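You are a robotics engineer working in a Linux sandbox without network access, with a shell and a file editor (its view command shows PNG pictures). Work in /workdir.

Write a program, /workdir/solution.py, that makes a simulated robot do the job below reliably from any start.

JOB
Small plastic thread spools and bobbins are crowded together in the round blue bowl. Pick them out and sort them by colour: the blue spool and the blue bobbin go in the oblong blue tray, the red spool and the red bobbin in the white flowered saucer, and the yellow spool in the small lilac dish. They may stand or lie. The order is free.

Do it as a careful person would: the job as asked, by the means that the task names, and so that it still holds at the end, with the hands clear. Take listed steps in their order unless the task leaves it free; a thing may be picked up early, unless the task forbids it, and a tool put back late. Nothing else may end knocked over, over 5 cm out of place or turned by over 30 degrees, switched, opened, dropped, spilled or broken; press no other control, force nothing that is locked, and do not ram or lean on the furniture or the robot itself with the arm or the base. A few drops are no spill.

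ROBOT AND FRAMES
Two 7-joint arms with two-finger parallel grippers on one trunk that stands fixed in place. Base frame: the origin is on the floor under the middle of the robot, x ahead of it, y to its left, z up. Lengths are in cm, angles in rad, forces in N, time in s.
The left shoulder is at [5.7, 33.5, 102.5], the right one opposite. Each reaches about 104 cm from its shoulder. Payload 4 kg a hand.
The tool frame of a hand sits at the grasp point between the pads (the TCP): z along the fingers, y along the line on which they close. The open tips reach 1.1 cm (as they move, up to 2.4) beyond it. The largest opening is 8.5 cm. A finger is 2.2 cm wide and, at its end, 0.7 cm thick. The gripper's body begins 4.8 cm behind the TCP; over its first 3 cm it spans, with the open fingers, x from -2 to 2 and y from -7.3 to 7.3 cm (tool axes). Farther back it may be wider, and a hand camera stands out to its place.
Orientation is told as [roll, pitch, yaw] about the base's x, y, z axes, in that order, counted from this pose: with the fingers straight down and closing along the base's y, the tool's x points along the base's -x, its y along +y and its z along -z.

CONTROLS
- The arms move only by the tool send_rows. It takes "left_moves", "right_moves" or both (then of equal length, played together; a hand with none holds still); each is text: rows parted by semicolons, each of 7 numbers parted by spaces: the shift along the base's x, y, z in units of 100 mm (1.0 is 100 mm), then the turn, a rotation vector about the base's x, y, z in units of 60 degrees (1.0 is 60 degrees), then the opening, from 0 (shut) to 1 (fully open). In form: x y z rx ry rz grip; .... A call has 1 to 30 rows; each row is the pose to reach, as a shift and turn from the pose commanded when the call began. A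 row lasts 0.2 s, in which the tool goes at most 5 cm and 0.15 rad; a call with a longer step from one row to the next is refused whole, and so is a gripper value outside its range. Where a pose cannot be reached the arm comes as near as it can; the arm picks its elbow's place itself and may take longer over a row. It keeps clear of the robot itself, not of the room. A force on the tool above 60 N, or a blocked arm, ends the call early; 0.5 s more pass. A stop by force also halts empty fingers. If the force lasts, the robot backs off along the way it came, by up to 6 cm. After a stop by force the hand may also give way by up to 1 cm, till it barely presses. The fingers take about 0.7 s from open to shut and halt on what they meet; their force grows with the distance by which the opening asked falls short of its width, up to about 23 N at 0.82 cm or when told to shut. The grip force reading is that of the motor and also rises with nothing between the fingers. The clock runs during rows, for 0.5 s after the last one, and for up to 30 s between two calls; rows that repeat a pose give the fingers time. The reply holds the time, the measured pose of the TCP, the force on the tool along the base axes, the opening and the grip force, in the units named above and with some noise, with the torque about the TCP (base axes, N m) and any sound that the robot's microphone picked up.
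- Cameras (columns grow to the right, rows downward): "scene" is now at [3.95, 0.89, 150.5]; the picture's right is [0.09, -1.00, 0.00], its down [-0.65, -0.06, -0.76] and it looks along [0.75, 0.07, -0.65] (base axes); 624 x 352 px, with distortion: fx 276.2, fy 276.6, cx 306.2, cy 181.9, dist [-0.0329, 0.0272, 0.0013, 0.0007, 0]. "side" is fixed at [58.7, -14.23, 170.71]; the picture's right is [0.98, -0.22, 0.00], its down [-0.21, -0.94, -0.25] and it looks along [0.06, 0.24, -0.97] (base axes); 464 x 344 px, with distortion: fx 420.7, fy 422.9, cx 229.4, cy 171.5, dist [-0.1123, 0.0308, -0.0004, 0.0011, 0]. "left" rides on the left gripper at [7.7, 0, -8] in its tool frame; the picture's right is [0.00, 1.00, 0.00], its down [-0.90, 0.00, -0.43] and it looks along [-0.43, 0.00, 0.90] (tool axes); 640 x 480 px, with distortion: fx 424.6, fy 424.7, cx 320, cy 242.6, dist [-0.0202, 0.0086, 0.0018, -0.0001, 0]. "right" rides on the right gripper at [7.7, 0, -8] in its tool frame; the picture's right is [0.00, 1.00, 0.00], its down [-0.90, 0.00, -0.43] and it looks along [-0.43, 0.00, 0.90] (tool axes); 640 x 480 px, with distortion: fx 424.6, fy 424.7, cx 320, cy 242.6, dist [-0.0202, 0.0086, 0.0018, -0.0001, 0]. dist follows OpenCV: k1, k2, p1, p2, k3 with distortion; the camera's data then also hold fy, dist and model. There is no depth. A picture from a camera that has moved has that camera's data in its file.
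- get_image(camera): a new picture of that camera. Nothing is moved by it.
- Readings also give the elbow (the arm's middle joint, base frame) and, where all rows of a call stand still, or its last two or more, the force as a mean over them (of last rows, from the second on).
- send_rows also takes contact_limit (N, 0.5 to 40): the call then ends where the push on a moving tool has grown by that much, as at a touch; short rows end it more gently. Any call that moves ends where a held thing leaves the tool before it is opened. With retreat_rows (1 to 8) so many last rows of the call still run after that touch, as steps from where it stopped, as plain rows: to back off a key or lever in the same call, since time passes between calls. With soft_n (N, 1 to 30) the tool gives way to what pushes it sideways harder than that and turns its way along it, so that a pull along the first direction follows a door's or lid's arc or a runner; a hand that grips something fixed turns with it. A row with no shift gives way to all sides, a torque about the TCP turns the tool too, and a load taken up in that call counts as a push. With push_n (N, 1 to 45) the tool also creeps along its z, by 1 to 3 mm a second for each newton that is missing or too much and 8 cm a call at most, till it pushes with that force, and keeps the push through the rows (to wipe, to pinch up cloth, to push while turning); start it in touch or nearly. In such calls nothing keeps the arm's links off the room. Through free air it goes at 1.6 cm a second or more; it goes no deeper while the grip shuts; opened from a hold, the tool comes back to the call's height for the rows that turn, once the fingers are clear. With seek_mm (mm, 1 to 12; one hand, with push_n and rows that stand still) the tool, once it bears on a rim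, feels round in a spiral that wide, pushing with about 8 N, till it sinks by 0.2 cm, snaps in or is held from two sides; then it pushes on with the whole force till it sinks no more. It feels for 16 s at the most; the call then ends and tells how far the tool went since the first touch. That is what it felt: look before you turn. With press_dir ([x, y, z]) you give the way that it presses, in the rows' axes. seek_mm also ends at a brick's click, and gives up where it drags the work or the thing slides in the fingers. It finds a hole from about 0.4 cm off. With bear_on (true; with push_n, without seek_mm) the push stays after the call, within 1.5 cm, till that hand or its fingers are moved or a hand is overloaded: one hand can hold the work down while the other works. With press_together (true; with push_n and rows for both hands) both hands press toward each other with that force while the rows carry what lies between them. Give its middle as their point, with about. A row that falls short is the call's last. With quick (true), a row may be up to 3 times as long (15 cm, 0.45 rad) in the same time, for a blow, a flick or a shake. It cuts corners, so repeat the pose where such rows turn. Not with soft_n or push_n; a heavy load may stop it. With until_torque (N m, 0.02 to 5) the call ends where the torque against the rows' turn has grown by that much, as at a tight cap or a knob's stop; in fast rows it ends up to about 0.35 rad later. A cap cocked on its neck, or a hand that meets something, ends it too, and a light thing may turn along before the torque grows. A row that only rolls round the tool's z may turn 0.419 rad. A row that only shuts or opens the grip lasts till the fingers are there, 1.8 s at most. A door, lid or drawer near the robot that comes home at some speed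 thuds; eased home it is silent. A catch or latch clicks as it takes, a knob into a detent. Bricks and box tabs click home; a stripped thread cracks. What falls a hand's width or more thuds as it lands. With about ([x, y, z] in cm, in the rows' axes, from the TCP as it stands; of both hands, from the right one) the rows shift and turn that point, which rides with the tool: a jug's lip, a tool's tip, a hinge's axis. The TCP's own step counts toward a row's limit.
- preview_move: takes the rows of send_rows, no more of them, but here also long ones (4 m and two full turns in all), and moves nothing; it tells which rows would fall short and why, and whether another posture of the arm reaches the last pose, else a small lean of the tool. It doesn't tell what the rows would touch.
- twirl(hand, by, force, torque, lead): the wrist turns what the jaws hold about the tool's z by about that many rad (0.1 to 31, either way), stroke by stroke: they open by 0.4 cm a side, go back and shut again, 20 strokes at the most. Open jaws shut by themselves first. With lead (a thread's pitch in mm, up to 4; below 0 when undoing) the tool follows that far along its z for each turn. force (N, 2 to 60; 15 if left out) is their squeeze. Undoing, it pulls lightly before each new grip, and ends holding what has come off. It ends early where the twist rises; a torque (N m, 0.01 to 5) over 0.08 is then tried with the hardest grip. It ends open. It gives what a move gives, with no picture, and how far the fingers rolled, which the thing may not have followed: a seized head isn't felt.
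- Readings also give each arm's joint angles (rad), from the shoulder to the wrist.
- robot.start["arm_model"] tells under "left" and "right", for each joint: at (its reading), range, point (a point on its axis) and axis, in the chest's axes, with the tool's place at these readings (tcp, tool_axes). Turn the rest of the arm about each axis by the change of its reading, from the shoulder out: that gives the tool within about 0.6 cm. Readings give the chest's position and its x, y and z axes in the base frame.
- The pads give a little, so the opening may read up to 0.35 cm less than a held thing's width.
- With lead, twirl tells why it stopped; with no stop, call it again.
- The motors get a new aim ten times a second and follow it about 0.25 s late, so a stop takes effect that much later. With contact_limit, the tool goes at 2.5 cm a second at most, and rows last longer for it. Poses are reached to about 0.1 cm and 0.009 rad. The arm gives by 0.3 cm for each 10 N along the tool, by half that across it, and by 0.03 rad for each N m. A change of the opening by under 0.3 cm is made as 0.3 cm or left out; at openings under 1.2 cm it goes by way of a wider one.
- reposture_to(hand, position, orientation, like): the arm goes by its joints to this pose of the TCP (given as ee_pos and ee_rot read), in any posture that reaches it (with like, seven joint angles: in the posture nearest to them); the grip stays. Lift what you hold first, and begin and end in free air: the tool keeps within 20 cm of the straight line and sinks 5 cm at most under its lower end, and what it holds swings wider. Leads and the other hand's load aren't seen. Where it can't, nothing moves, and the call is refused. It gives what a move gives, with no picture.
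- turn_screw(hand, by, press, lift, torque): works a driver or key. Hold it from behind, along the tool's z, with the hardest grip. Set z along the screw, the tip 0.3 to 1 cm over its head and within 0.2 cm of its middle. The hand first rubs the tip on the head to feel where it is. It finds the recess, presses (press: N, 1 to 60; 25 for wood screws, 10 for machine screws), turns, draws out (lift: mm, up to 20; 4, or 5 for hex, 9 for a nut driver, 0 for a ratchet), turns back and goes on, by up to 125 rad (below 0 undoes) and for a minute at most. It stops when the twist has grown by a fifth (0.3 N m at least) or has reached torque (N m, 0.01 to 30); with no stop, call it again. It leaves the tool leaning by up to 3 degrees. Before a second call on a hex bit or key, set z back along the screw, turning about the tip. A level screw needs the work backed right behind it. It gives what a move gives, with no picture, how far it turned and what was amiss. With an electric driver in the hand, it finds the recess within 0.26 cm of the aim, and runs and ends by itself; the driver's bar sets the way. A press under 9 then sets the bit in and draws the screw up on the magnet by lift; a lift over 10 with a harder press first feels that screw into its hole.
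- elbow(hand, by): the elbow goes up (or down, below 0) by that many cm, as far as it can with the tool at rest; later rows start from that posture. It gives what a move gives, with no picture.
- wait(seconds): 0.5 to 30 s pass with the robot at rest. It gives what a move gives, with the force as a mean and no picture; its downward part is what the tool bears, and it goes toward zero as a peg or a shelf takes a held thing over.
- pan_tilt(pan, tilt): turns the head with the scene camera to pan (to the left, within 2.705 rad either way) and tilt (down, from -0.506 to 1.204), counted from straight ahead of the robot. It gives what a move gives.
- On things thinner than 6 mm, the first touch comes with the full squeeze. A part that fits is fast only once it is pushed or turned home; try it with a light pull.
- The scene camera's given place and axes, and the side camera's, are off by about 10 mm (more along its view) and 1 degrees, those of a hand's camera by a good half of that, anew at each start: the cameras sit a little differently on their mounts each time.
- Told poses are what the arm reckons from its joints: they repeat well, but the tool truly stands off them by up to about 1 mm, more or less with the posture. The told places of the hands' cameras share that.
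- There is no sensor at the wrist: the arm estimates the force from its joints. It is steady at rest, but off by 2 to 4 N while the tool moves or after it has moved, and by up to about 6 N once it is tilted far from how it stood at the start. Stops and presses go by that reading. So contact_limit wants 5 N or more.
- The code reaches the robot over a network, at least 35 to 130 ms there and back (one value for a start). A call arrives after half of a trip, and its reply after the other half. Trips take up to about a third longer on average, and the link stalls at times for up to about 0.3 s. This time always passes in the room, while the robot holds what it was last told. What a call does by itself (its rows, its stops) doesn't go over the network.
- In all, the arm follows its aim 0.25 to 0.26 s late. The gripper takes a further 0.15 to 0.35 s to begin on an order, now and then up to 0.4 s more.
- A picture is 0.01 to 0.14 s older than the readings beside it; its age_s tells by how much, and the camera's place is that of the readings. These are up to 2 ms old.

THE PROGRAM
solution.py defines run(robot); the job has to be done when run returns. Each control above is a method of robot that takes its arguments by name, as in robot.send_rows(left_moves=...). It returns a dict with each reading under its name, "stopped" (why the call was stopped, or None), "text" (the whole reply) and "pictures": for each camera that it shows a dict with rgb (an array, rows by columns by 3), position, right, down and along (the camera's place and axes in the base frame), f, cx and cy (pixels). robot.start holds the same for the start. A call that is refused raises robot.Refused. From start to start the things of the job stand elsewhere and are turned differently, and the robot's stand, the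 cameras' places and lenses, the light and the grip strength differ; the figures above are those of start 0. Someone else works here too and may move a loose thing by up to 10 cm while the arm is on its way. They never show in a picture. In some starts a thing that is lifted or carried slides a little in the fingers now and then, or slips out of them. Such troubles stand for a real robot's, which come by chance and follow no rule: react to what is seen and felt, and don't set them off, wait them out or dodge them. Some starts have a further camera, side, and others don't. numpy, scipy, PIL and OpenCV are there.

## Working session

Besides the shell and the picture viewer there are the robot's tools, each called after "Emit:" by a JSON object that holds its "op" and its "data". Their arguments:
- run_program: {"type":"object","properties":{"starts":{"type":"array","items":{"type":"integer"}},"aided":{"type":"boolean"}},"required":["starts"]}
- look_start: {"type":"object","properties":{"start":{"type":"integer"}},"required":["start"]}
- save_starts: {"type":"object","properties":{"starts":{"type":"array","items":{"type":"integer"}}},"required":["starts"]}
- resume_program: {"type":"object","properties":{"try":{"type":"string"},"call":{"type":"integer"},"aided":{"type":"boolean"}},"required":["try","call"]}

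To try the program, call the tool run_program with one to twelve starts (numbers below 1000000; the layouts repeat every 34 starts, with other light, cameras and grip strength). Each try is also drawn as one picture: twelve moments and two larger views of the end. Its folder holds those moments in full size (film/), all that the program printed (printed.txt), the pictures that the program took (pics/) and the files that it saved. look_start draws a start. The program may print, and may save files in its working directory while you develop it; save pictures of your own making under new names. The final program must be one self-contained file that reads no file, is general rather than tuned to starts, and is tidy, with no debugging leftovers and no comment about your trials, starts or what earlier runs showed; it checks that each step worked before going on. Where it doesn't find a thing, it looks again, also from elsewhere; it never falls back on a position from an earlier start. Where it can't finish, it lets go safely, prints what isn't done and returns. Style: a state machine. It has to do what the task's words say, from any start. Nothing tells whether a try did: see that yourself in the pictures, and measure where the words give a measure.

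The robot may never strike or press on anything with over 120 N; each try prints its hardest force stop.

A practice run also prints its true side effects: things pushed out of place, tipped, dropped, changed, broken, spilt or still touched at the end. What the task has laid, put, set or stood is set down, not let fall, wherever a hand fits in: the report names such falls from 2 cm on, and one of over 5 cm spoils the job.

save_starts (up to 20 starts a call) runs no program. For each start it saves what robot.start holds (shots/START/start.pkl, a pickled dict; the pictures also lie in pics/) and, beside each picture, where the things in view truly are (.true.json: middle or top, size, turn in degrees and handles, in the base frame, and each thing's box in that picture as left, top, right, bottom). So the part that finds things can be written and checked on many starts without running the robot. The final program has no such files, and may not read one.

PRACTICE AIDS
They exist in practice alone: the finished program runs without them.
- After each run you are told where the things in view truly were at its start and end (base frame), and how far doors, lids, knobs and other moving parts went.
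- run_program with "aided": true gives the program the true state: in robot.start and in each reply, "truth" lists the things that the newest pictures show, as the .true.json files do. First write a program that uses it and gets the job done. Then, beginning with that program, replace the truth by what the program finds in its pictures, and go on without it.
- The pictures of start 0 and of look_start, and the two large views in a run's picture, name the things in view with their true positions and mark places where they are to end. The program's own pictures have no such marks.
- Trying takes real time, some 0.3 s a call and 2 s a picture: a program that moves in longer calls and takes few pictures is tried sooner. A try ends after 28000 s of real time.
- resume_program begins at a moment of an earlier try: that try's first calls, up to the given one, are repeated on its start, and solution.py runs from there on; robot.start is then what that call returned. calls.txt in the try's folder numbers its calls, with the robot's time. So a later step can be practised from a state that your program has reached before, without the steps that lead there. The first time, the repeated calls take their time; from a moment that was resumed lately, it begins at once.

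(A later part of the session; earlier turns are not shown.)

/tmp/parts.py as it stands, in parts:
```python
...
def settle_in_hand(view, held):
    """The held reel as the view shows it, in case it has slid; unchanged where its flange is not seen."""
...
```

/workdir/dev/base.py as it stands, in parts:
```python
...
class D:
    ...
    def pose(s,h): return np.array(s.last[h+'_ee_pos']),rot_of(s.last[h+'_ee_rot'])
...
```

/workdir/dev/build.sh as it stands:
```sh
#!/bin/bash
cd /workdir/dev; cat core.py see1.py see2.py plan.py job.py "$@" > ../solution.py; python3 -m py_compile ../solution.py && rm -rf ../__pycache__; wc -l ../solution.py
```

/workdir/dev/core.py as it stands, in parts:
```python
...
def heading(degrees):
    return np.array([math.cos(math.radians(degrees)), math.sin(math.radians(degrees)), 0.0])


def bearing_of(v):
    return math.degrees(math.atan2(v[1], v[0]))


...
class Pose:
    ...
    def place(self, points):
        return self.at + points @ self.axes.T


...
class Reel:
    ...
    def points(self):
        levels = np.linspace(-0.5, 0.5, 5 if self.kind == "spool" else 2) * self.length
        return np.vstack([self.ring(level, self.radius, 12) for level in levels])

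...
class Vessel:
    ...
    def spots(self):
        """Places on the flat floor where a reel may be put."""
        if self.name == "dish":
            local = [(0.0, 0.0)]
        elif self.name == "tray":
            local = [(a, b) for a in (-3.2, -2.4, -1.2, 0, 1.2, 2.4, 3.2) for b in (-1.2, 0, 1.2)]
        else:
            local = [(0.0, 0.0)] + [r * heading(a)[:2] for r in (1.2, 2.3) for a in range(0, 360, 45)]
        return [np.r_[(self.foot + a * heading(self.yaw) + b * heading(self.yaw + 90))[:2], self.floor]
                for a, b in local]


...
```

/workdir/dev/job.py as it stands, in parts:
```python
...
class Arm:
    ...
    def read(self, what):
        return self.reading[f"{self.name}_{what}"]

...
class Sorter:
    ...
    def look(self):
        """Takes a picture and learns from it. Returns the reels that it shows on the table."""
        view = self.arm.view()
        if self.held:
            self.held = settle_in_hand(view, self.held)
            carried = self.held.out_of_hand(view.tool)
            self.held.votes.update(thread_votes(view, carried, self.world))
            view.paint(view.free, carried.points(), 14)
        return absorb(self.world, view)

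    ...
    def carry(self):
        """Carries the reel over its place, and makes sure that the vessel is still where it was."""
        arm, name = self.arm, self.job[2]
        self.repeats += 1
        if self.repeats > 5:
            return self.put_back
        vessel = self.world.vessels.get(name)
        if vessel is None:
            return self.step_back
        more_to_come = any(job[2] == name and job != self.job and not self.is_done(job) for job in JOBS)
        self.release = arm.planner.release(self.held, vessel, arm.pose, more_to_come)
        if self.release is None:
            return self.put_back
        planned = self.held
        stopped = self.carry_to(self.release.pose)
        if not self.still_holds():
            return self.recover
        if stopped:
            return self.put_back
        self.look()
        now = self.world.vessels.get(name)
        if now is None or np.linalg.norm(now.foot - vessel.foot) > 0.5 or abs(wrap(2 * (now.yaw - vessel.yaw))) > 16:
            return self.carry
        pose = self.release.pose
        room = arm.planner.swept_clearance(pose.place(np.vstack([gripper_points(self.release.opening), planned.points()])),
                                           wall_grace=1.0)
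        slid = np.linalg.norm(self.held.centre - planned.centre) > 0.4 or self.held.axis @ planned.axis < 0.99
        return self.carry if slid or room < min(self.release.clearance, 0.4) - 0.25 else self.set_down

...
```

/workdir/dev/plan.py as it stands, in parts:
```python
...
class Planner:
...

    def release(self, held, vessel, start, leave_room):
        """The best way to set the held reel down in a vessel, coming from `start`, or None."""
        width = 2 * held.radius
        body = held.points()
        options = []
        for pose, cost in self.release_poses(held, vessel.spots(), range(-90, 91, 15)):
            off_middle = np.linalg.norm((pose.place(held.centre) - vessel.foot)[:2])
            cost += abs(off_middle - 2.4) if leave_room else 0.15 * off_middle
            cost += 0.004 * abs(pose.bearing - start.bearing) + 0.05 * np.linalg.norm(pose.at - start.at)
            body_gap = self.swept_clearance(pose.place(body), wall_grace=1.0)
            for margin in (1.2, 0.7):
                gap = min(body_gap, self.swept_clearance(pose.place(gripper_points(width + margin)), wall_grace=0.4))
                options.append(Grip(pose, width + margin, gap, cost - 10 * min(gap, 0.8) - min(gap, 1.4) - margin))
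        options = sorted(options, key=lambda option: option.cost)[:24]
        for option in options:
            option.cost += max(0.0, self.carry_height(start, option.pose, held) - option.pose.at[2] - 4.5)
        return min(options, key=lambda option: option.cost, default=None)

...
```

```bash
cd /workdir; cat /tmp/th.py; cat /tmp/mont.py; cut -c1-230 runs/008_start13/trace.txt | sed -n 1,400p | grep -v cpu | head -230
```

```text
exec(open('/workdir/dev/data.py').read())
ims=[]
for run in sys.argv[1:]:
    L,lens,z=load3(run); print(run,z)
    last=None
    for i,e in enumerate(L):
        if not e['held']: last=None; continue
        v=mkview(e,lens[e['hand']]); k,c,a=e['held']
        if last is None: last=Reel(k,c,a)
        T=[((c-v.tool.at)@v.tool.axes,t) for kk,c,t in true_reels(e) if kk==k]
        tc,t=min(T,key=lambda x:np.linalg.norm(x[0]-last.centre))
        s=settle_in_hand(v,last)
        print(i,k,'plan',last.centre,'true',tc,'fit',s.centre,'same' if s is last else round(math.degrees(math.asin(s.axis[0])-math.asin(last.axis[0]))),'tilt',t['tilt'])
        im=v.raw.copy()
        for r,col in((last,(0,255,0)),(s,(255,0,0))):
            for p in v.pixels(face_outline(r.out_of_hand(v.tool),-1)[0]): cv2.circle(im,tuple(map(int,p)),1,col,-1)
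        ims.append((im[230:,200:440]*(.6+.4*v.free[230:,200:440,None])).astype(np.uint8))
ims=ims[:24]
while len(ims)%8: ims.append(ims[0]*0)
cv2.imwrite('/tmp/v/m.png',np.vstack([np.hstack(ims[i:i+8]) for i in range(0,len(ims),8)])[...,::-1])
exec(open('/workdir/dev/data.py').read())
run=sys.argv[1]; L=pickle.load(open(run+'/log.pkl','rb'))
print([(i,e['hand'][0],e['tag']) for i,e in enumerate(L)])
idx=[int(a) for a in sys.argv[2:]]
ims=[L[i]['pic']['rgb'].copy() for i in idx]
for i,im in zip(idx,ims): cv2.putText(im,f"{i} {L[i]['hand']} {L[i]['tag']}",(5,20),0,.7,(255,255,0),2)
while len(ims)%3: ims.append(ims[0]*0)
cv2.imwrite('/tmp/v/m.png',np.vstack([np.hstack(ims[i:i+3]) for i in range(0,len(ims),3)])[...,::-1])
survey None None
    7.3 repo left pos [48.06, 41.98, 102.99] open 8.53 F [0.6, -2.3, 2.0] q [-0.3, 0.2, -0.1, 1.7, -0.0, 1.1, 0.3]  
    14.2 repo right pos [48.03, -41.98, 103.0] open 8.53 F [-0.4, -0.7, -1.0] q [-0.1, 0.2, 0.2, 1.7, -0.1, 1.1, 0.3]  
    16.6 send left pos [61.95, 23.97, 104.02] open 8.53 F [-0.7, -1.6, -1.0] q [-0.1, 0.3, -0.2, 1.7, 0.0, 0.6, 0.1]  
    pic 0
    18.9 send left pos [61.94, 6.0, 103.97] open 8.53 F [1.6, -0.5, 0.1] q [0.4, 0.4, -0.1, 1.5, 0.3, 0.7, -0.4]  
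    pic 1
    25.0 send left pos [68.23, 8.23, 90.73] open 8.53 F [0.4, 0.3, -0.5] q [-0.2, 1.2, -1.0, 0.9, 0.2, 1.2, 1.4]  
    pic 2
    28.3 send left pos [68.09, -0.64, 92.73] open 8.53 F [0.6, 0.1, 1.2] q [0.4, 1.0, -0.3, 0.7, 0.3, 1.3, -0.1]  
    pic 3
    31.6 send left pos [60.69, -5.46, 90.73] open 8.53 F [0.9, -2.0, 1.2] q [1.1, 1.0, 0.4, 0.9, 0.4, 1.3, -1.7]  
    pic 4
    35.3 send left pos [47.91, 42.03, 103.05] open 8.53 F [0.4, -2.2, -0.2] q [-0.4, 0.2, -0.2, 1.7, -0.0, 1.1, 0.2]  
    37.7 send right pos [61.97, -24.0, 104.06] open 8.53 F [-0.8, -1.1, -1.5] q [0.1, 0.3, 0.0, 1.7, -0.1, 0.6, 0.2]  
    pic 5
    40.0 send right pos [61.96, -5.98, 104.0] open 8.53 F [0.9, -1.4, -0.4] q [0.6, 0.4, 0.1, 1.5, 0.1, 0.7, -0.3]  
    pic 6
    43.7 send right pos [68.22, -8.26, 90.78] open 8.53 F [-1.1, -1.5, 0.7] q [-0.2, 1.1, -0.8, 0.9, -0.0, 1.2, 1.5]  
    pic 7
    47.0 send right pos [68.11, 0.61, 92.74] open 8.53 F [-0.9, -1.5, -0.5] q [0.5, 0.9, -0.1, 0.8, 0.1, 1.3, -0.0]  
    pic 8
    50.3 send right pos [60.72, 5.48, 90.77] open 8.53 F [1.8, -1.3, -0.6] q [1.2, 1.1, 0.6, 0.9, 0.2, 1.2, -1.6]  
    pic 9
      W b None [71.5, 1.3, 76.0] | b None [71.4, -1.9, 76.0] | s red [74.4, 2.4, 78.1] | s blue [74.3, -3.0, 78.1] | s yellow [76.7, -0.3, 78.1]
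      V bowl [73.94, -0.26, 74.95] 0 | dish [87.36, -8.04, 74.95] 0 | saucer [77.61, 20.49, 74.95] 0
choose None right
search None right
    69.0 send right pos [47.95, -42.03, 103.02] open 8.53 F [-0.5, 0.6, -0.5] q [0.1, 0.2, 0.4, 1.7, -0.2, 1.1, 0.4]  
    72.2 send left pos [57.49, 7.09, 94.41] open 8.53 F [-0.6, -0.7, 0.3] q [0.2, 0.5, -0.3, 1.7, 0.3, 0.5, -0.2]  
    pic 10
      W b None [71.5, 1.3, 76.0] | b None [71.5, -1.9, 76.0] | s red [74.4, 2.4, 78.1] | s blue [74.3, -3.0, 78.1] | s yellow [76.7, -0.3, 78.1]
      V bowl [73.94, -0.26, 74.95] 0 | dish [87.36, -8.04, 74.95] 0 | saucer [77.61, 20.49, 74.95] 0
choose None left
search None left
    74.2 send left pos [62.77, 1.82, 94.45] open 8.53 F [-1.6, -1.2, 0.2] q [0.3, 0.6, -0.3, 1.4, 0.3, 0.7, -0.2]  
    pic 11
      W b None [71.5, 1.3, 76.0] | b None [71.5, -1.9, 76.0] | s red [74.4, 2.4, 78.1] | s blue [74.4, -3.0, 78.1] | s yellow [76.7, -0.3, 78.1]
      V bowl [73.99, -0.29, 74.95] 0 | dish [87.36, -8.04, 74.95] 0 | saucer [77.61, 20.49, 74.95] 0
choose None left
search None left
    77.9 send left pos [62.47, 17.99, 94.45] open 8.53 F [1.5, -0.6, -0.4] q [0.1, 0.5, -0.3, 1.7, 0.3, 0.6, -0.2]  
    pic 12
      W b None [71.5, 1.3, 76.0] | b None [71.5, -1.9, 76.0] | s red [74.3, 2.4, 78.1] | s blue [74.4, -3.0, 78.1] | s yellow [76.7, -0.3, 78.1]
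      V bowl [73.99, -0.29, 74.95] 0 | dish [87.36, -8.04, 74.95] 0 | saucer [77.61, 20.64, 74.95] 0
choose None left
search None left
    81.2 send left pos [47.91, 42.07, 103.07] open 8.53 F [-0.8, -0.8, 1.2] q [-0.4, 0.2, -0.2, 1.7, 0.0, 1.1, 0.2]  
    84.0 send right pos [62.5, -17.91, 94.4] open 8.53 F [-0.1, -1.6, 0.0] q [0.4, 0.5, 0.2, 1.7, -0.2, 0.6, 0.2]  
    pic 13
      W b red [71.5, 1.2, 76.0] | b None [71.5, -1.9, 76.0] | s red [74.3, 2.4, 78.1] | s blue [74.4, -3.0, 78.1] | s yellow [76.7, -0.3, 78.1]
      V bowl [73.99, -0.29, 74.95] 0 | dish [87.36, -8.04, 74.95] 0 | saucer [77.61, 20.64, 74.95] 0 | tray [78.5, -20.29, 74.95] 74
choose None right
approach ('spool', 'blue', 'tray') right
    87.0 send right pos [71.07, -4.49, 87.43] open 8.53 F [-0.5, -1.5, -0.9] q [0.5, 0.8, 0.2, 1.3, -0.2, 0.6, 0.2]  
    pic 14
      W b red [71.5, 1.3, 76.0] | b None [71.5, -1.9, 76.0] | s red [74.4, 2.4, 78.1] | s blue [74.3, -3.0, 78.1] | s yellow [76.7, -0.3, 78.1]
      V bowl [73.95, -0.29, 74.95] 0 | dish [87.27, -8.07, 74.95] 0 | saucer [77.61, 20.64, 74.95] 0 | tray [78.5, -20.29, 74.95] 74
hover ('spool', 'blue', 'tray') right
    90.3 send right pos [74.42, -2.88, 84.45] open 4.21 F [-1.0, -1.0, -0.4] q [0.3, 1.1, -0.1, 0.7, -0.1, 1.2, 0.7]  
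    pic 15
      W b red [71.5, 1.4, 76.0] | b None [71.5, -1.9, 76.0] | s red [74.4, 2.4, 78.1] | s blue [74.3, -3.0, 78.1] | s yellow [76.7, -0.3, 78.1]
      V bowl [73.95, -0.25, 74.95] 0 | dish [87.27, -8.07, 74.95] 0 | saucer [77.61, 20.64, 74.95] 0 | tray [78.5, -20.29, 74.95] 74
      G [74.42 -2.84 80.57] b60 l15 r-0 o4.2 c0.89
descend ('spool', 'blue', 'tray') right
    92.9 send right pos [74.37, -2.9, 80.49] open 4.21 F [-0.8, -1.3, 1.4] q [0.3, 1.2, -0.1, 0.7, -0.1, 1.1, 0.8]  
grasp ('spool', 'blue', 'tray') right
    94.7 send right pos [74.39, -2.9, 80.54] open 2.59 F [-0.9, -1.2, 1.4] q [0.3, 1.2, -0.1, 0.7, -0.1, 1.1, 0.8]  
      H [-0.78  0.    2.35] [-0.26 -0.    0.97] {'blue': 6593}
lift ('spool', 'blue', 'tray') right
    96.3 send right pos [74.38, -2.89, 84.67] open 2.59 F [0.3, -1.6, -0.8] q [0.3, 1.1, -0.1, 0.7, -0.1, 1.2, 0.7]  
    pic 16
      W b red [71.5, 1.4, 76.0] | b None [71.5, -1.9, 76.0] | s red [74.4, 2.4, 78.1] | s yellow [76.7, -0.3, 78.1]
      V bowl [73.95, -0.24, 74.95] 0 | dish [87.27, -8.07, 74.95] 0 | saucer [77.61, 20.64, 74.95] 0 | tray [78.5, -20.29, 74.95] 74
      H [-0.76  0.    2.36] [-0.27  0.    0.96] {'blue': 7180}
carry ('spool', 'blue', 'tray') right
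    99.6 send right pos [79.23, -18.05, 84.71] open 2.59 F [0.3, -2.0, 0.5] q [0.3, 1.0, 0.2, 0.8, -0.2, 1.0, 0.1]  
    pic 17
      W b red [71.5, 1.4, 76.0] | b None [71.5, -1.9, 76.0] | s red [74.4, 2.4, 78.1] | s yellow [76.7, -0.3, 78.1]
      V bowl [73.95, -0.24, 74.95] 0 | dish [87.27, -8.07, 74.95] 0 | saucer [77.61, 20.64, 74.95] 0 | tray [78.5, -20.29, 74.95] 74
      R [ 79.27 -17.97  80.38] b12 l16 o3.9 c1.50
      H [-0.76  0.    2.35] [-0.27  0.    0.96] {'blue': 7346}
set_down ('spool', 'blue', 'tray') right
    102.1 send right pos [79.17, -17.97, 81.32] open 2.59 F [-0.9, -0.9, 0.6] q [0.3, 1.1, 0.2, 0.9, -0.2, 0.9, 0.1]  
    104.3 send right pos [79.21, -17.96, 80.56] open 2.59 F [1.1, -0.6, 0.5] q [0.3, 1.1, 0.2, 0.9, -0.2, 0.9, 0.1] stopped in row 8 (right hand): the force on the tool changed by as much as was asked; the commanded pose now lies 
    105.9 send right pos [79.21, -17.96, 80.57] open 3.89 F [1.1, -0.1, -0.8] q [0.3, 1.1, 0.2, 0.9, -0.2, 0.9, 0.1]  
    107.2 send right pos [79.22, -18.04, 84.48] open 3.89 F [-0.3, -0.8, -1.5] q [0.3, 1.0, 0.2, 0.8, -0.2, 1.0, 0.1]  
verify ('spool', 'blue', 'tray') right
    108.7 send right pos [75.58, -18.74, 87.43] open 8.53 F [0.4, -1.5, -0.5] q [0.3, 0.8, 0.2, 1.3, -0.2, 0.6, 0.2]  
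    pic 18
      W b red [71.5, 1.4, 76.0] | b None [71.5, -1.9, 76.0] | s red [74.4, 2.4, 78.1] | s yellow [76.7, -0.3, 78.1] | s blue [79.2, -18.0, 77.9]
      V bowl [73.95, -0.24, 74.95] 0 | dish [87.27, -7.98, 74.95] 0 | saucer [77.61, 20.64, 74.95] 0 | tray [78.55, -20.19, 74.95] 73
choose ('spool', 'blue', 'tray') right
    113.4 send right pos [48.06, -42.07, 103.03] open 8.53 F [-0.1, -0.9, -0.6] q [-0.0, 0.2, 0.3, 1.7, -0.1, 1.1, 0.3]  
approach ('spool', 'red', 'saucer') left
    117.2 send left pos [71.0, 3.87, 87.47] open 8.53 F [1.2, 0.4, 0.7] q [0.3, 0.8, -0.2, 1.3, 0.3, 0.6, -0.2]  
    pic 19
      W b red [71.5, 1.3, 76.0] | b None [71.5, -1.9, 76.0] | s red [74.4, 2.4, 78.1] | s yellow [76.7, -0.3, 78.1] | s blue [79.2, -18.0, 77.9]
      V bowl [73.96, -0.3, 74.95] 0 | dish [87.27, -7.98, 74.95] 0 | saucer [77.61, 20.64, 74.95] 0 | tray [78.55, -20.19, 74.95] 73
hover ('spool', 'red', 'saucer') left
    121.2 send left pos [74.32, 2.2, 84.44] open 4.25 F [0.2, 0.4, 0.0] q [0.2, 1.2, -0.5, 0.7, 0.3, 1.2, 0.6]  
    pic 20
      W b red [71.5, 1.3, 76.0] | b None [71.5, -1.9, 76.0] | s red [74.4, 2.4, 78.1] | s yellow [76.7, -0.3, 78.1] | s blue [79.2, -18.0, 77.9]
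      V bowl [74.01, -0.28, 74.95] 0 | dish [87.27, -7.98, 74.95] 0 | saucer [77.61, 20.64, 74.95] 0 | tray [78.55, -20.19, 74.95] 73
      G [74.48  2.28 80.57] b-60 l15 r0 o4.2 c0.88
descend ('spool', 'red', 'saucer') left
    124.7 send left pos [74.4, 2.33, 80.52] open 4.25 F [0.9, -1.9, 2.6] q [0.2, 1.2, -0.5, 0.7, 0.3, 1.1, 0.6]  
grasp ('spool', 'red', 'saucer') left
    126.3 send left pos [74.41, 2.35, 80.57] open 2.59 F [0.9, -2.0, 2.7] q [0.2, 1.2, -0.5, 0.7, 0.3, 1.1, 0.6]  
      H [-0.78 -0.    2.35] [-0.26  0.    0.97] {'red': 8706}
lift ('spool', 'red', 'saucer') left
    127.9 send left pos [74.42, 2.31, 84.71] open 2.59 F [0.3, -1.7, -0.7] q [0.2, 1.2, -0.5, 0.6, 0.3, 1.2, 0.6]  
    pic 21
      W b red [71.5, 1.3, 76.0] | b None [71.5, -1.9, 76.0] | s yellow [76.7, -0.3, 78.1] | s blue [79.2, -18.0, 77.9]
      V bowl [73.99, -0.25, 74.95] 0 | dish [87.27, -7.98, 74.95] 0 | saucer [77.61, 20.64, 74.95] 0 | tray [78.55, -20.19, 74.95] 73
      H [-0.74  0.    2.36] [-0.27  0.    0.96] {'red': 12231}
carry ('spool', 'red', 'saucer') left
    132.5 send left pos [77.66, 18.37, 84.72] open 2.59 F [1.0, -0.7, 2.0] q [0.1, 1.0, -0.3, 0.9, 0.3, 1.0, -0.1]  
    pic 22
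      W b red [71.5, 1.3, 76.0] | b None [71.5, -1.9, 76.0] | s yellow [76.7, -0.3, 78.1] | s blue [79.2, -18.0, 77.9]
      V bowl [73.99, -0.25, 74.95] 0 | dish [87.27, -7.98, 74.95] 0 | saucer [77.61, 20.64, 74.95] 0 | tray [78.55, -20.19, 74.95] 73
      R [77.68 18.33 80.78] b-12 l16 o3.9 c1.35
      H [-0.64  0.    2.24] [-0.25  0.    0.97] {'red': 14963}
set_down ('spool', 'red', 'saucer') left
    134.8 send left pos [77.61, 18.37, 81.73] open 2.59 F [1.1, -1.0, 1.7] q [0.1, 1.0, -0.3, 1.0, 0.3, 0.9, -0.1]  
    136.9 send left pos [77.63, 18.38, 80.92] open 2.59 F [-0.2, -0.9, 2.3] q [0.1, 1.1, -0.3, 1.0, 0.3, 0.9, -0.1] stopped in row 7 (left hand): the force on the tool changed by as much as was asked; the commanded pose now lies o
    138.5 send left pos [77.62, 18.36, 80.91] open 3.89 F [0.1, -1.3, 1.9] q [0.1, 1.1, -0.3, 1.0, 0.3, 0.9, -0.1]  
    139.7 send left pos [77.63, 18.34, 84.51] open 3.89 F [-0.1, -0.1, -1.4] q [0.1, 1.0, -0.3, 0.9, 0.3, 0.9, -0.1]  
verify ('spool', 'red', 'saucer') left
    141.1 send left pos [74.11, 19.11, 87.43] open 8.53 F [0.5, -1.8, 0.9] q [0.1, 0.8, -0.2, 1.3, 0.3, 0.6, -0.2]  
    pic 23
      W b red [71.5, 1.3, 76.0] | b None [71.5, -1.9, 76.0] | s yellow [76.7, -0.3, 78.1] | s blue [79.2, -18.0, 77.9] | s red [77.4, 18.4, 78.3]
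      V bowl [73.99, -0.25, 74.95] 0 | dish [87.27, -7.98, 74.95] 0 | saucer [77.72, 20.57, 74.95] 0 | tray [78.55, -20.19, 74.95] 73
choose ('spool', 'red', 'saucer') left
    144.7 send left pos [47.93, 41.97, 103.03] open 8.53 F [0.3, -1.6, -0.3] q [-0.5, 0.2, -0.3, 1.7, 0.0, 1.1, 0.2]  
approach ('spool', 'yellow', 'dish') right
    149.4 send right pos [73.46, -1.81, 87.39] open 8.53 F [0.8, -0.7, 0.2] q [0.5, 0.9, 0.1, 1.1, -0.1, 0.7, 0.1]  
    pic 24
      W b red [71.5, 1.3, 76.0] | b None [71.5, -1.9, 76.0] | s yellow [76.6, -0.3, 78.1] | s blue [79.2, -18.0, 77.9] | s red [77.4, 18.4, 78.3]
      V bowl [73.95, -0.26, 74.95] 0 | dish [87.31, -8.05, 74.95] 0 | saucer [77.72, 20.57, 74.95] 0 | tray [78.55, -20.19, 74.95] 73
hover ('spool', 'yellow', 'dish') right
    151.7 send right pos [76.31, -0.3, 84.37] open 4.21 F [0.3, -0.8, 0.4] q [0.7, 1.0, 0.4, 1.0, -0.1, 0.7, -0.5]  
    pic 25
      W b red [71.4, 1.3, 76.0] | b None [71.5, -1.9, 76.0] | s yellow [76.6, -0.3, 78.1] | s blue [79.2, -18.0, 77.9] | s red [77.4, 18.4, 78.3] | s green [87.5, 9.7, 77.7]
      V bowl [73.95, -0.26, 74.95] 0 | dish [87.29, -8.08, 74.95] 0 | saucer [77.72, 20.57, 74.95] 0 | tray [78.55, -20.19, 74.95] 73
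      G [76.25 -0.31 79.89] b-0 l30 r0 o4.2 c1.00
descend ('spool', 'yellow', 'dish') right
    154.4 send right pos [76.24, -0.36, 79.75] open 4.21 F [1.2, -0.9, 1.1] q [0.7, 1.1, 0.4, 1.1, -0.1, 0.6, -0.5]  
grasp ('spool', 'yellow', 'dish') right
    156.0 send right pos [76.29, -0.31, 79.91] open 2.66 F [0.5, -1.8, 2.1] q [0.7, 1.1, 0.4, 1.1, -0.1, 0.6, -0.5]  
      H [-0.55  0.    1.75] [-0.5  -0.    0.87] {'yellow': 5072, 'green': 143}
lift ('spool', 'yellow', 'dish') right
    157.6 send right pos [76.23, -0.36, 83.94] open 2.66 F [2.0, -1.4, -0.4] q [0.7, 1.0, 0.4, 1.0, -0.1, 0.6, -0.5]  
    pic 26
      W b red [71.4, 1.3, 76.0] | b None [71.5, -1.9, 76.0] | s blue [79.2, -18.0, 77.9] | s red [77.4, 18.4, 78.3]
      V bowl [73.95, -0.26, 74.95] 0 | dish [87.28, -8.08, 74.95] 0 | saucer [77.72, 20.57, 74.95] 0 | tray [78.55, -20.19, 74.95] 73
      H [-0.52  0.    1.65] [-0.5   0.    0.87] {'yellow': 5693, 'green': 143}
carry ('spool', 'yellow', 'dish') right
    160.8 send right pos [86.95, -8.29, 83.79] open 2.66 F [0.0, -2.2, 0.2] q [0.3, 1.2, 0.1, 0.7, -0.1, 0.8, 0.1]  
    pic 27
      W b red [71.4, 1.3, 76.0] | b None [71.5, -1.9, 76.0] | s blue [79.2, -18.0, 77.9] | s red [77.4, 18.4, 78.3]
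      V bowl [73.95, -0.26, 74.95] 0 | dish [87.28, -8.08, 74.95] 0 | saucer [77.72, 20.57, 74.95] 0 | tray [78.55, -20.19, 74.95] 73
      R [86.92 -8.18 79.79] b17 l30 o3.9 c0.80
      H [-0.63  0.    1.68] [-0.5   0.    0.86] {'yellow': 5693, 'green': 143}
set_down ('spool', 'yellow', 'dish') right
    163.1 send right pos [86.97, -8.21, 80.68] open 2.66 F [0.5, -1.6, 0.1] q [0.3, 1.2, 0.1, 0.7, -0.1, 0.7, 0.1]  
    165.2 send right pos [86.99, -8.17, 79.93] open 2.66 F [-1.3, -1.8, 0.5] q [0.3, 1.2, 0.1, 0.7, -0.1, 0.7, 0.1] stopped in row 8 (right hand): the force on the tool changed by as much as was asked; the commanded pose now lies 
    166.8 send right pos [86.91, -8.19, 79.9] open 3.89 F [0.4, -1.1, -0.3] q [0.3, 1.2, 0.1, 0.7, -0.1, 0.7, 0.1]  
    168.2 send right pos [86.99, -8.26, 84.44] open 3.89 F [-0.5, -1.4, -1.0] q [0.3, 1.2, 0.1, 0.7, -0.1, 0.8, 0.1]  
verify ('spool', 'yellow', 'dish') right
    169.6 send right pos [83.75, -9.22, 87.39] open 8.53 F [0.4, -0.9, -0.1] q [0.3, 1.1, 0.1, 0.7, -0.1, 0.9, 0.0]  
    pic 28
      W b red [71.4, 1.3, 76.0] | b None [71.5, -1.9, 76.0] | s blue [79.2, -18.0, 77.9] | s red [77.4, 18.4, 78.3] | s yellow [87.2, -8.2, 78.1]
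      V bowl [73.95, -0.26, 74.95] 0 | dish [87.24, -7.97, 74.95] 0 | saucer [77.72, 20.57, 74.95] 0 | tray [78.55, -20.19, 74.95] 73
choose ('spool', 'yellow', 'dish') right
    174.4 send right pos [47.92, -42.03, 102.96] open 8.53 F [0.9, -0.3, -0.5] q [-0.1, 0.2, 0.2, 1.7, -0.1, 1.1, 0.3]  
approach ('bobbin', 'red', 'saucer') left
    178.2 send left pos [68.2, 2.79, 87.41] open 8.53 F [-0.1, -0.5, -0.1] q [0.3, 0.8, -0.3, 1.4, 0.4, 0.6, -0.2]  
    pic 29
      W b red [71.5, 1.3, 76.0] | b None [71.5, -1.9, 76.0] | s blue [79.2, -18.0, 77.9] | s red [77.4, 18.4, 78.3] | s yellow [87.2, -8.2, 78.1]
      V bowl [73.97, -0.29, 74.95] 0 | dish [87.24, -7.97, 74.95] 0 | saucer [77.72, 20.57, 74.95] 0 | tray [78.55, -20.19, 74.95] 73
hover ('bobbin', 'red', 'saucer') left
    180.9 send left pos [71.2, 1.67, 84.39] open 2.88 F [0.6, 0.2, 0.8] q [0.4, 1.2, -0.4, 0.5, 0.3, 1.4, 0.2]  
    pic 30
      W b red [71.5, 1.3, 76.0] | b None [71.5, -1.9, 76.0] | s blue [79.2, -18.0, 77.9] | s red [77.4, 18.4, 78.3] | s yellow [87.2, -8.2, 78.1]
      V bowl [73.98, -0.29, 74.95] 0 | dish [87.24, -7.97, 74.95] 0 | saucer [77.72, 20.57, 74.95] 0 | tray [78.55, -20.19, 74.95] 73
      G [71.25  1.73 78.07] b-40 l5 r0 o2.9 c0.31
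descend ('bobbin', 'red', 'saucer') left
    184.3 send left pos [71.23, 1.72, 77.99] open 2.88 F [0.7, 0.1, 2.8] q [0.3, 1.2, -0.4, 0.6, 0.3, 1.2, 0.2]  
grasp ('bobbin', 'red', 'saucer') left
    186.1 send left pos [71.23, 1.71, 78.12] open 2.05 F [0.4, 0.0, 2.5] q [0.3, 1.2, -0.4, 0.6, 0.3, 1.2, 0.2]  
      H [0.28 0.   2.15] [-0.09 -0.    1.  ] {'red': 271}
lift ('bobbin', 'red', 'saucer') left
    187.7 send left pos [71.19, 1.64, 82.16] open 2.05 F [0.3, -0.9, -1.0] q [0.4, 1.2, -0.4, 0.6, 0.3, 1.3, 0.2]  
    pic 31
      W b None [71.5, -1.9, 76.0] | s blue [79.2, -18.0, 77.9] | s red [77.4, 18.4, 78.3] | s yellow [87.2, -8.2, 78.1]
      V bowl [73.98, -0.29, 74.95] 0 | dish [87.24, -7.97, 74.95] 0 | saucer [77.72, 20.57, 74.95] 0 | tray [78.55, -20.19, 74.95] 73
      H [0.78 0.   1.6 ] [-0.08  0.    1.  ] {'red': 766}
carry ('bobbin', 'red', 'saucer') left
    192.0 send left pos [76.33, 22.08, 84.39] open 2.05 F [-0.8, -2.4, 1.0] q [0.0, 1.2, -0.4, 0.6, 0.3, 1.4, 0.7]  
    pic 32
      W b None [71.5, -1.9, 76.0] | s blue [79.2, -18.0, 77.9] | s red [77.4, 18.5, 78.3] | s yellow [87.2, -8.2, 78.1]
      V bowl [73.98, -0.29, 74.95] 0 | dish [87.24, -7.97, 74.95] 0 | saucer [77.7, 20.63, 74.95] 0 | tray [78.55, -20.19, 74.95] 73
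      R [76.34 22.16 77.69] b-55 l5 o2.7 c0.59
      H [0.75 0.   1.69] [-0.08  0.    1.  ] {'red': 1310}
set_down ('bobbin', 'red', 'saucer') left
    195.3 send left pos [76.3, 22.11, 78.59] open 2.05 F [-0.2, 1.4, 2.0] q [0.0, 1.2, -0.4, 0.6, 0.3, 1.3, 0.7]  
    196.9 send left pos [76.38, 22.11, 78.38] open 2.05 F [-0.4, 0.2, 2.4] q [0.0, 1.2, -0.4, 0.6, 0.3, 1.3, 0.7] stopped in row 5 (left hand): the force on the tool changed by as much as was asked; the commanded pose now lies on 
    198.5 send left pos [76.29, 22.05, 78.35] open 2.74 F [0.2, 0.2, 1.7] q [0.0, 1.2, -0.4, 0.6, 0.3, 1.3, 0.7]  
    200.1 send left pos [76.29, 22.07, 84.45] open 2.74 F [-0.5, -0.1, -0.5] q [0.0, 1.2, -0.4, 0.6, 0.3, 1.4, 0.7]  
verify ('bobbin', 'red', 'saucer') left
    202.7 send left pos [73.27, 22.03, 87.46] open 8.53 F [1.7, -0.1, 0.6] q [0.1, 0.8, -0.2, 1.4, 0.2, 0.6, -0.1]  
    pic 33
      W b None [71.5, -1.9, 76.0] | s blue [79.2, -18.0, 77.9] | s red [77.4, 18.4, 78.3] | s yellow [87.2, -8.2, 78.1] | b red [76.5, 21.6, 76.2]
      V bowl [73.98, -0.29, 74.95] 0 | dish [87.24, -7.97, 74.95] 0 | saucer [77.71, 20.6, 74.95] 0 | tray [78.55, -20.19, 74.95] 73
choose ('bobbin', 'red', 'saucer') left
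inspect ('bobbin', 'red', 'saucer') left
    205.4 send left pos [72.7, 9.96, 87.26] open 8.53 F [-0.3, 0.8, 1.6] q [0.4, 1.1, -0.0, 0.6, 0.1, 1.4, -0.7]  
    pic 34
      W b blue [71.5, -1.9, 76.0] | s blue [79.2, -18.0, 77.9] | s red [77.5, 18.5, 78.3] | s yellow [87.2, -8.2, 78.1] | b red [76.5, 21.6, 76.2]
      V bowl [73.98, -0.29, 74.95] 0 | dish [87.24, -7.97, 74.95] 0 | saucer [77.71, 20.6, 74.95] 0 | tray [78.55, -20.19, 74.95] 73
choose ('bobbin', 'red', 'saucer') left
    209.2 send left pos [47.9, 42.05, 102.98] open 8.53 F [1.3, -0.9, 0.2] q [-0.3, 0.2, -0.1, 1.7, -0.0, 1.1, 0.3]  
approach ('bobbin', 'blue', 'tray') right
    213.0 send right pos [68.18, -3.46, 87.39] open 8.53 F [0.7, -2.2, -0.5] q [0.4, 0.8, -0.0, 1.4, 0.0, 0.6, 0.0]  
    pic 35
      W b blue [71.5, -1.9, 76.0] | s blue [79.2, -18.0, 77.9] | s red [77.5, 18.5, 78.3] | s yellow [87.2, -8.2, 78.1] | b red [76.5, 21.6, 76.2]
      V bowl [73.94, -0.29, 74.95] 0 | dish [87.24, -7.97, 74.95] 0 | saucer [77.71, 20.6, 74.95] 0 | tray [78.55, -20.19, 74.95] 73
hover ('bobbin', 'blue', 'tray') right
    215.8 send right pos [71.29, -1.96, 84.43] open 2.92 F [-0.6, -1.1, -0.3] q [0.4, 1.2, -0.0, 0.6, 0.0, 1.3, 0.1]  
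```

```bash
cd /workdir/dev; python3 - <<'E'
import re
def sub(f,a,b):
    s=open(f).read(); assert s.count(a)==1,(f,a,s.count(a)); open(f,'w').write(s.replace(a,b))
sub('core.py','for r in (1.2, 2.3) for a','for r in (1.0, 1.9) for a')
sub('plan.py','''            off_middle = np.linalg.norm((pose.place(held.centre) - vessel.foot)[:2])
            cost += abs(off_middle - 2.4) if leave_room else 0.15 * off_middle
            cost += 0.004 * abs(pose.bearing - start.bearing) + 0.05 * np.linalg.norm(pose.at - start.at)
''','''            cost += 0.004 * abs(pose.bearing - start.bearing)
            cost += np.linalg.norm((pose.place(held.centre) - aim)[:2]) * (0.7 if leave_room else 0.2)
''')
sub('plan.py','''        body = held.points()
        options = []
''','''        body = held.points()
        aim = vessel.foot + 2.4 * leave_room * heading(bearing_of(vessel.foot - source))
        options = []
''')
sub('plan.py','''    def release(self, held, vessel, start, leave_room):
        """The best way to set the held reel down in a vessel, coming from `start`, or None."""''','''    def release(self, held, vessel, start, source, leave_room):
        """The best way from `start` to set the held reel down in a vessel, or None.

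        To leave room for another reel, it is put on the side away from the `source` of both.
        """''')
sub('plan.py','wall_grace=0.4))','wall_grace=0.15))')
sub('job.py','arm.planner.release(self.held, vessel, arm.pose, more_to_come)','arm.planner.release(self.held, vessel, arm.pose, self.grip.pose.at, more_to_come)')
sub('job.py','            self.held = settle_in_hand(view, self.held)\n','')
E
./build.sh devlog.py
```

```text
1428 ../solution.py
```

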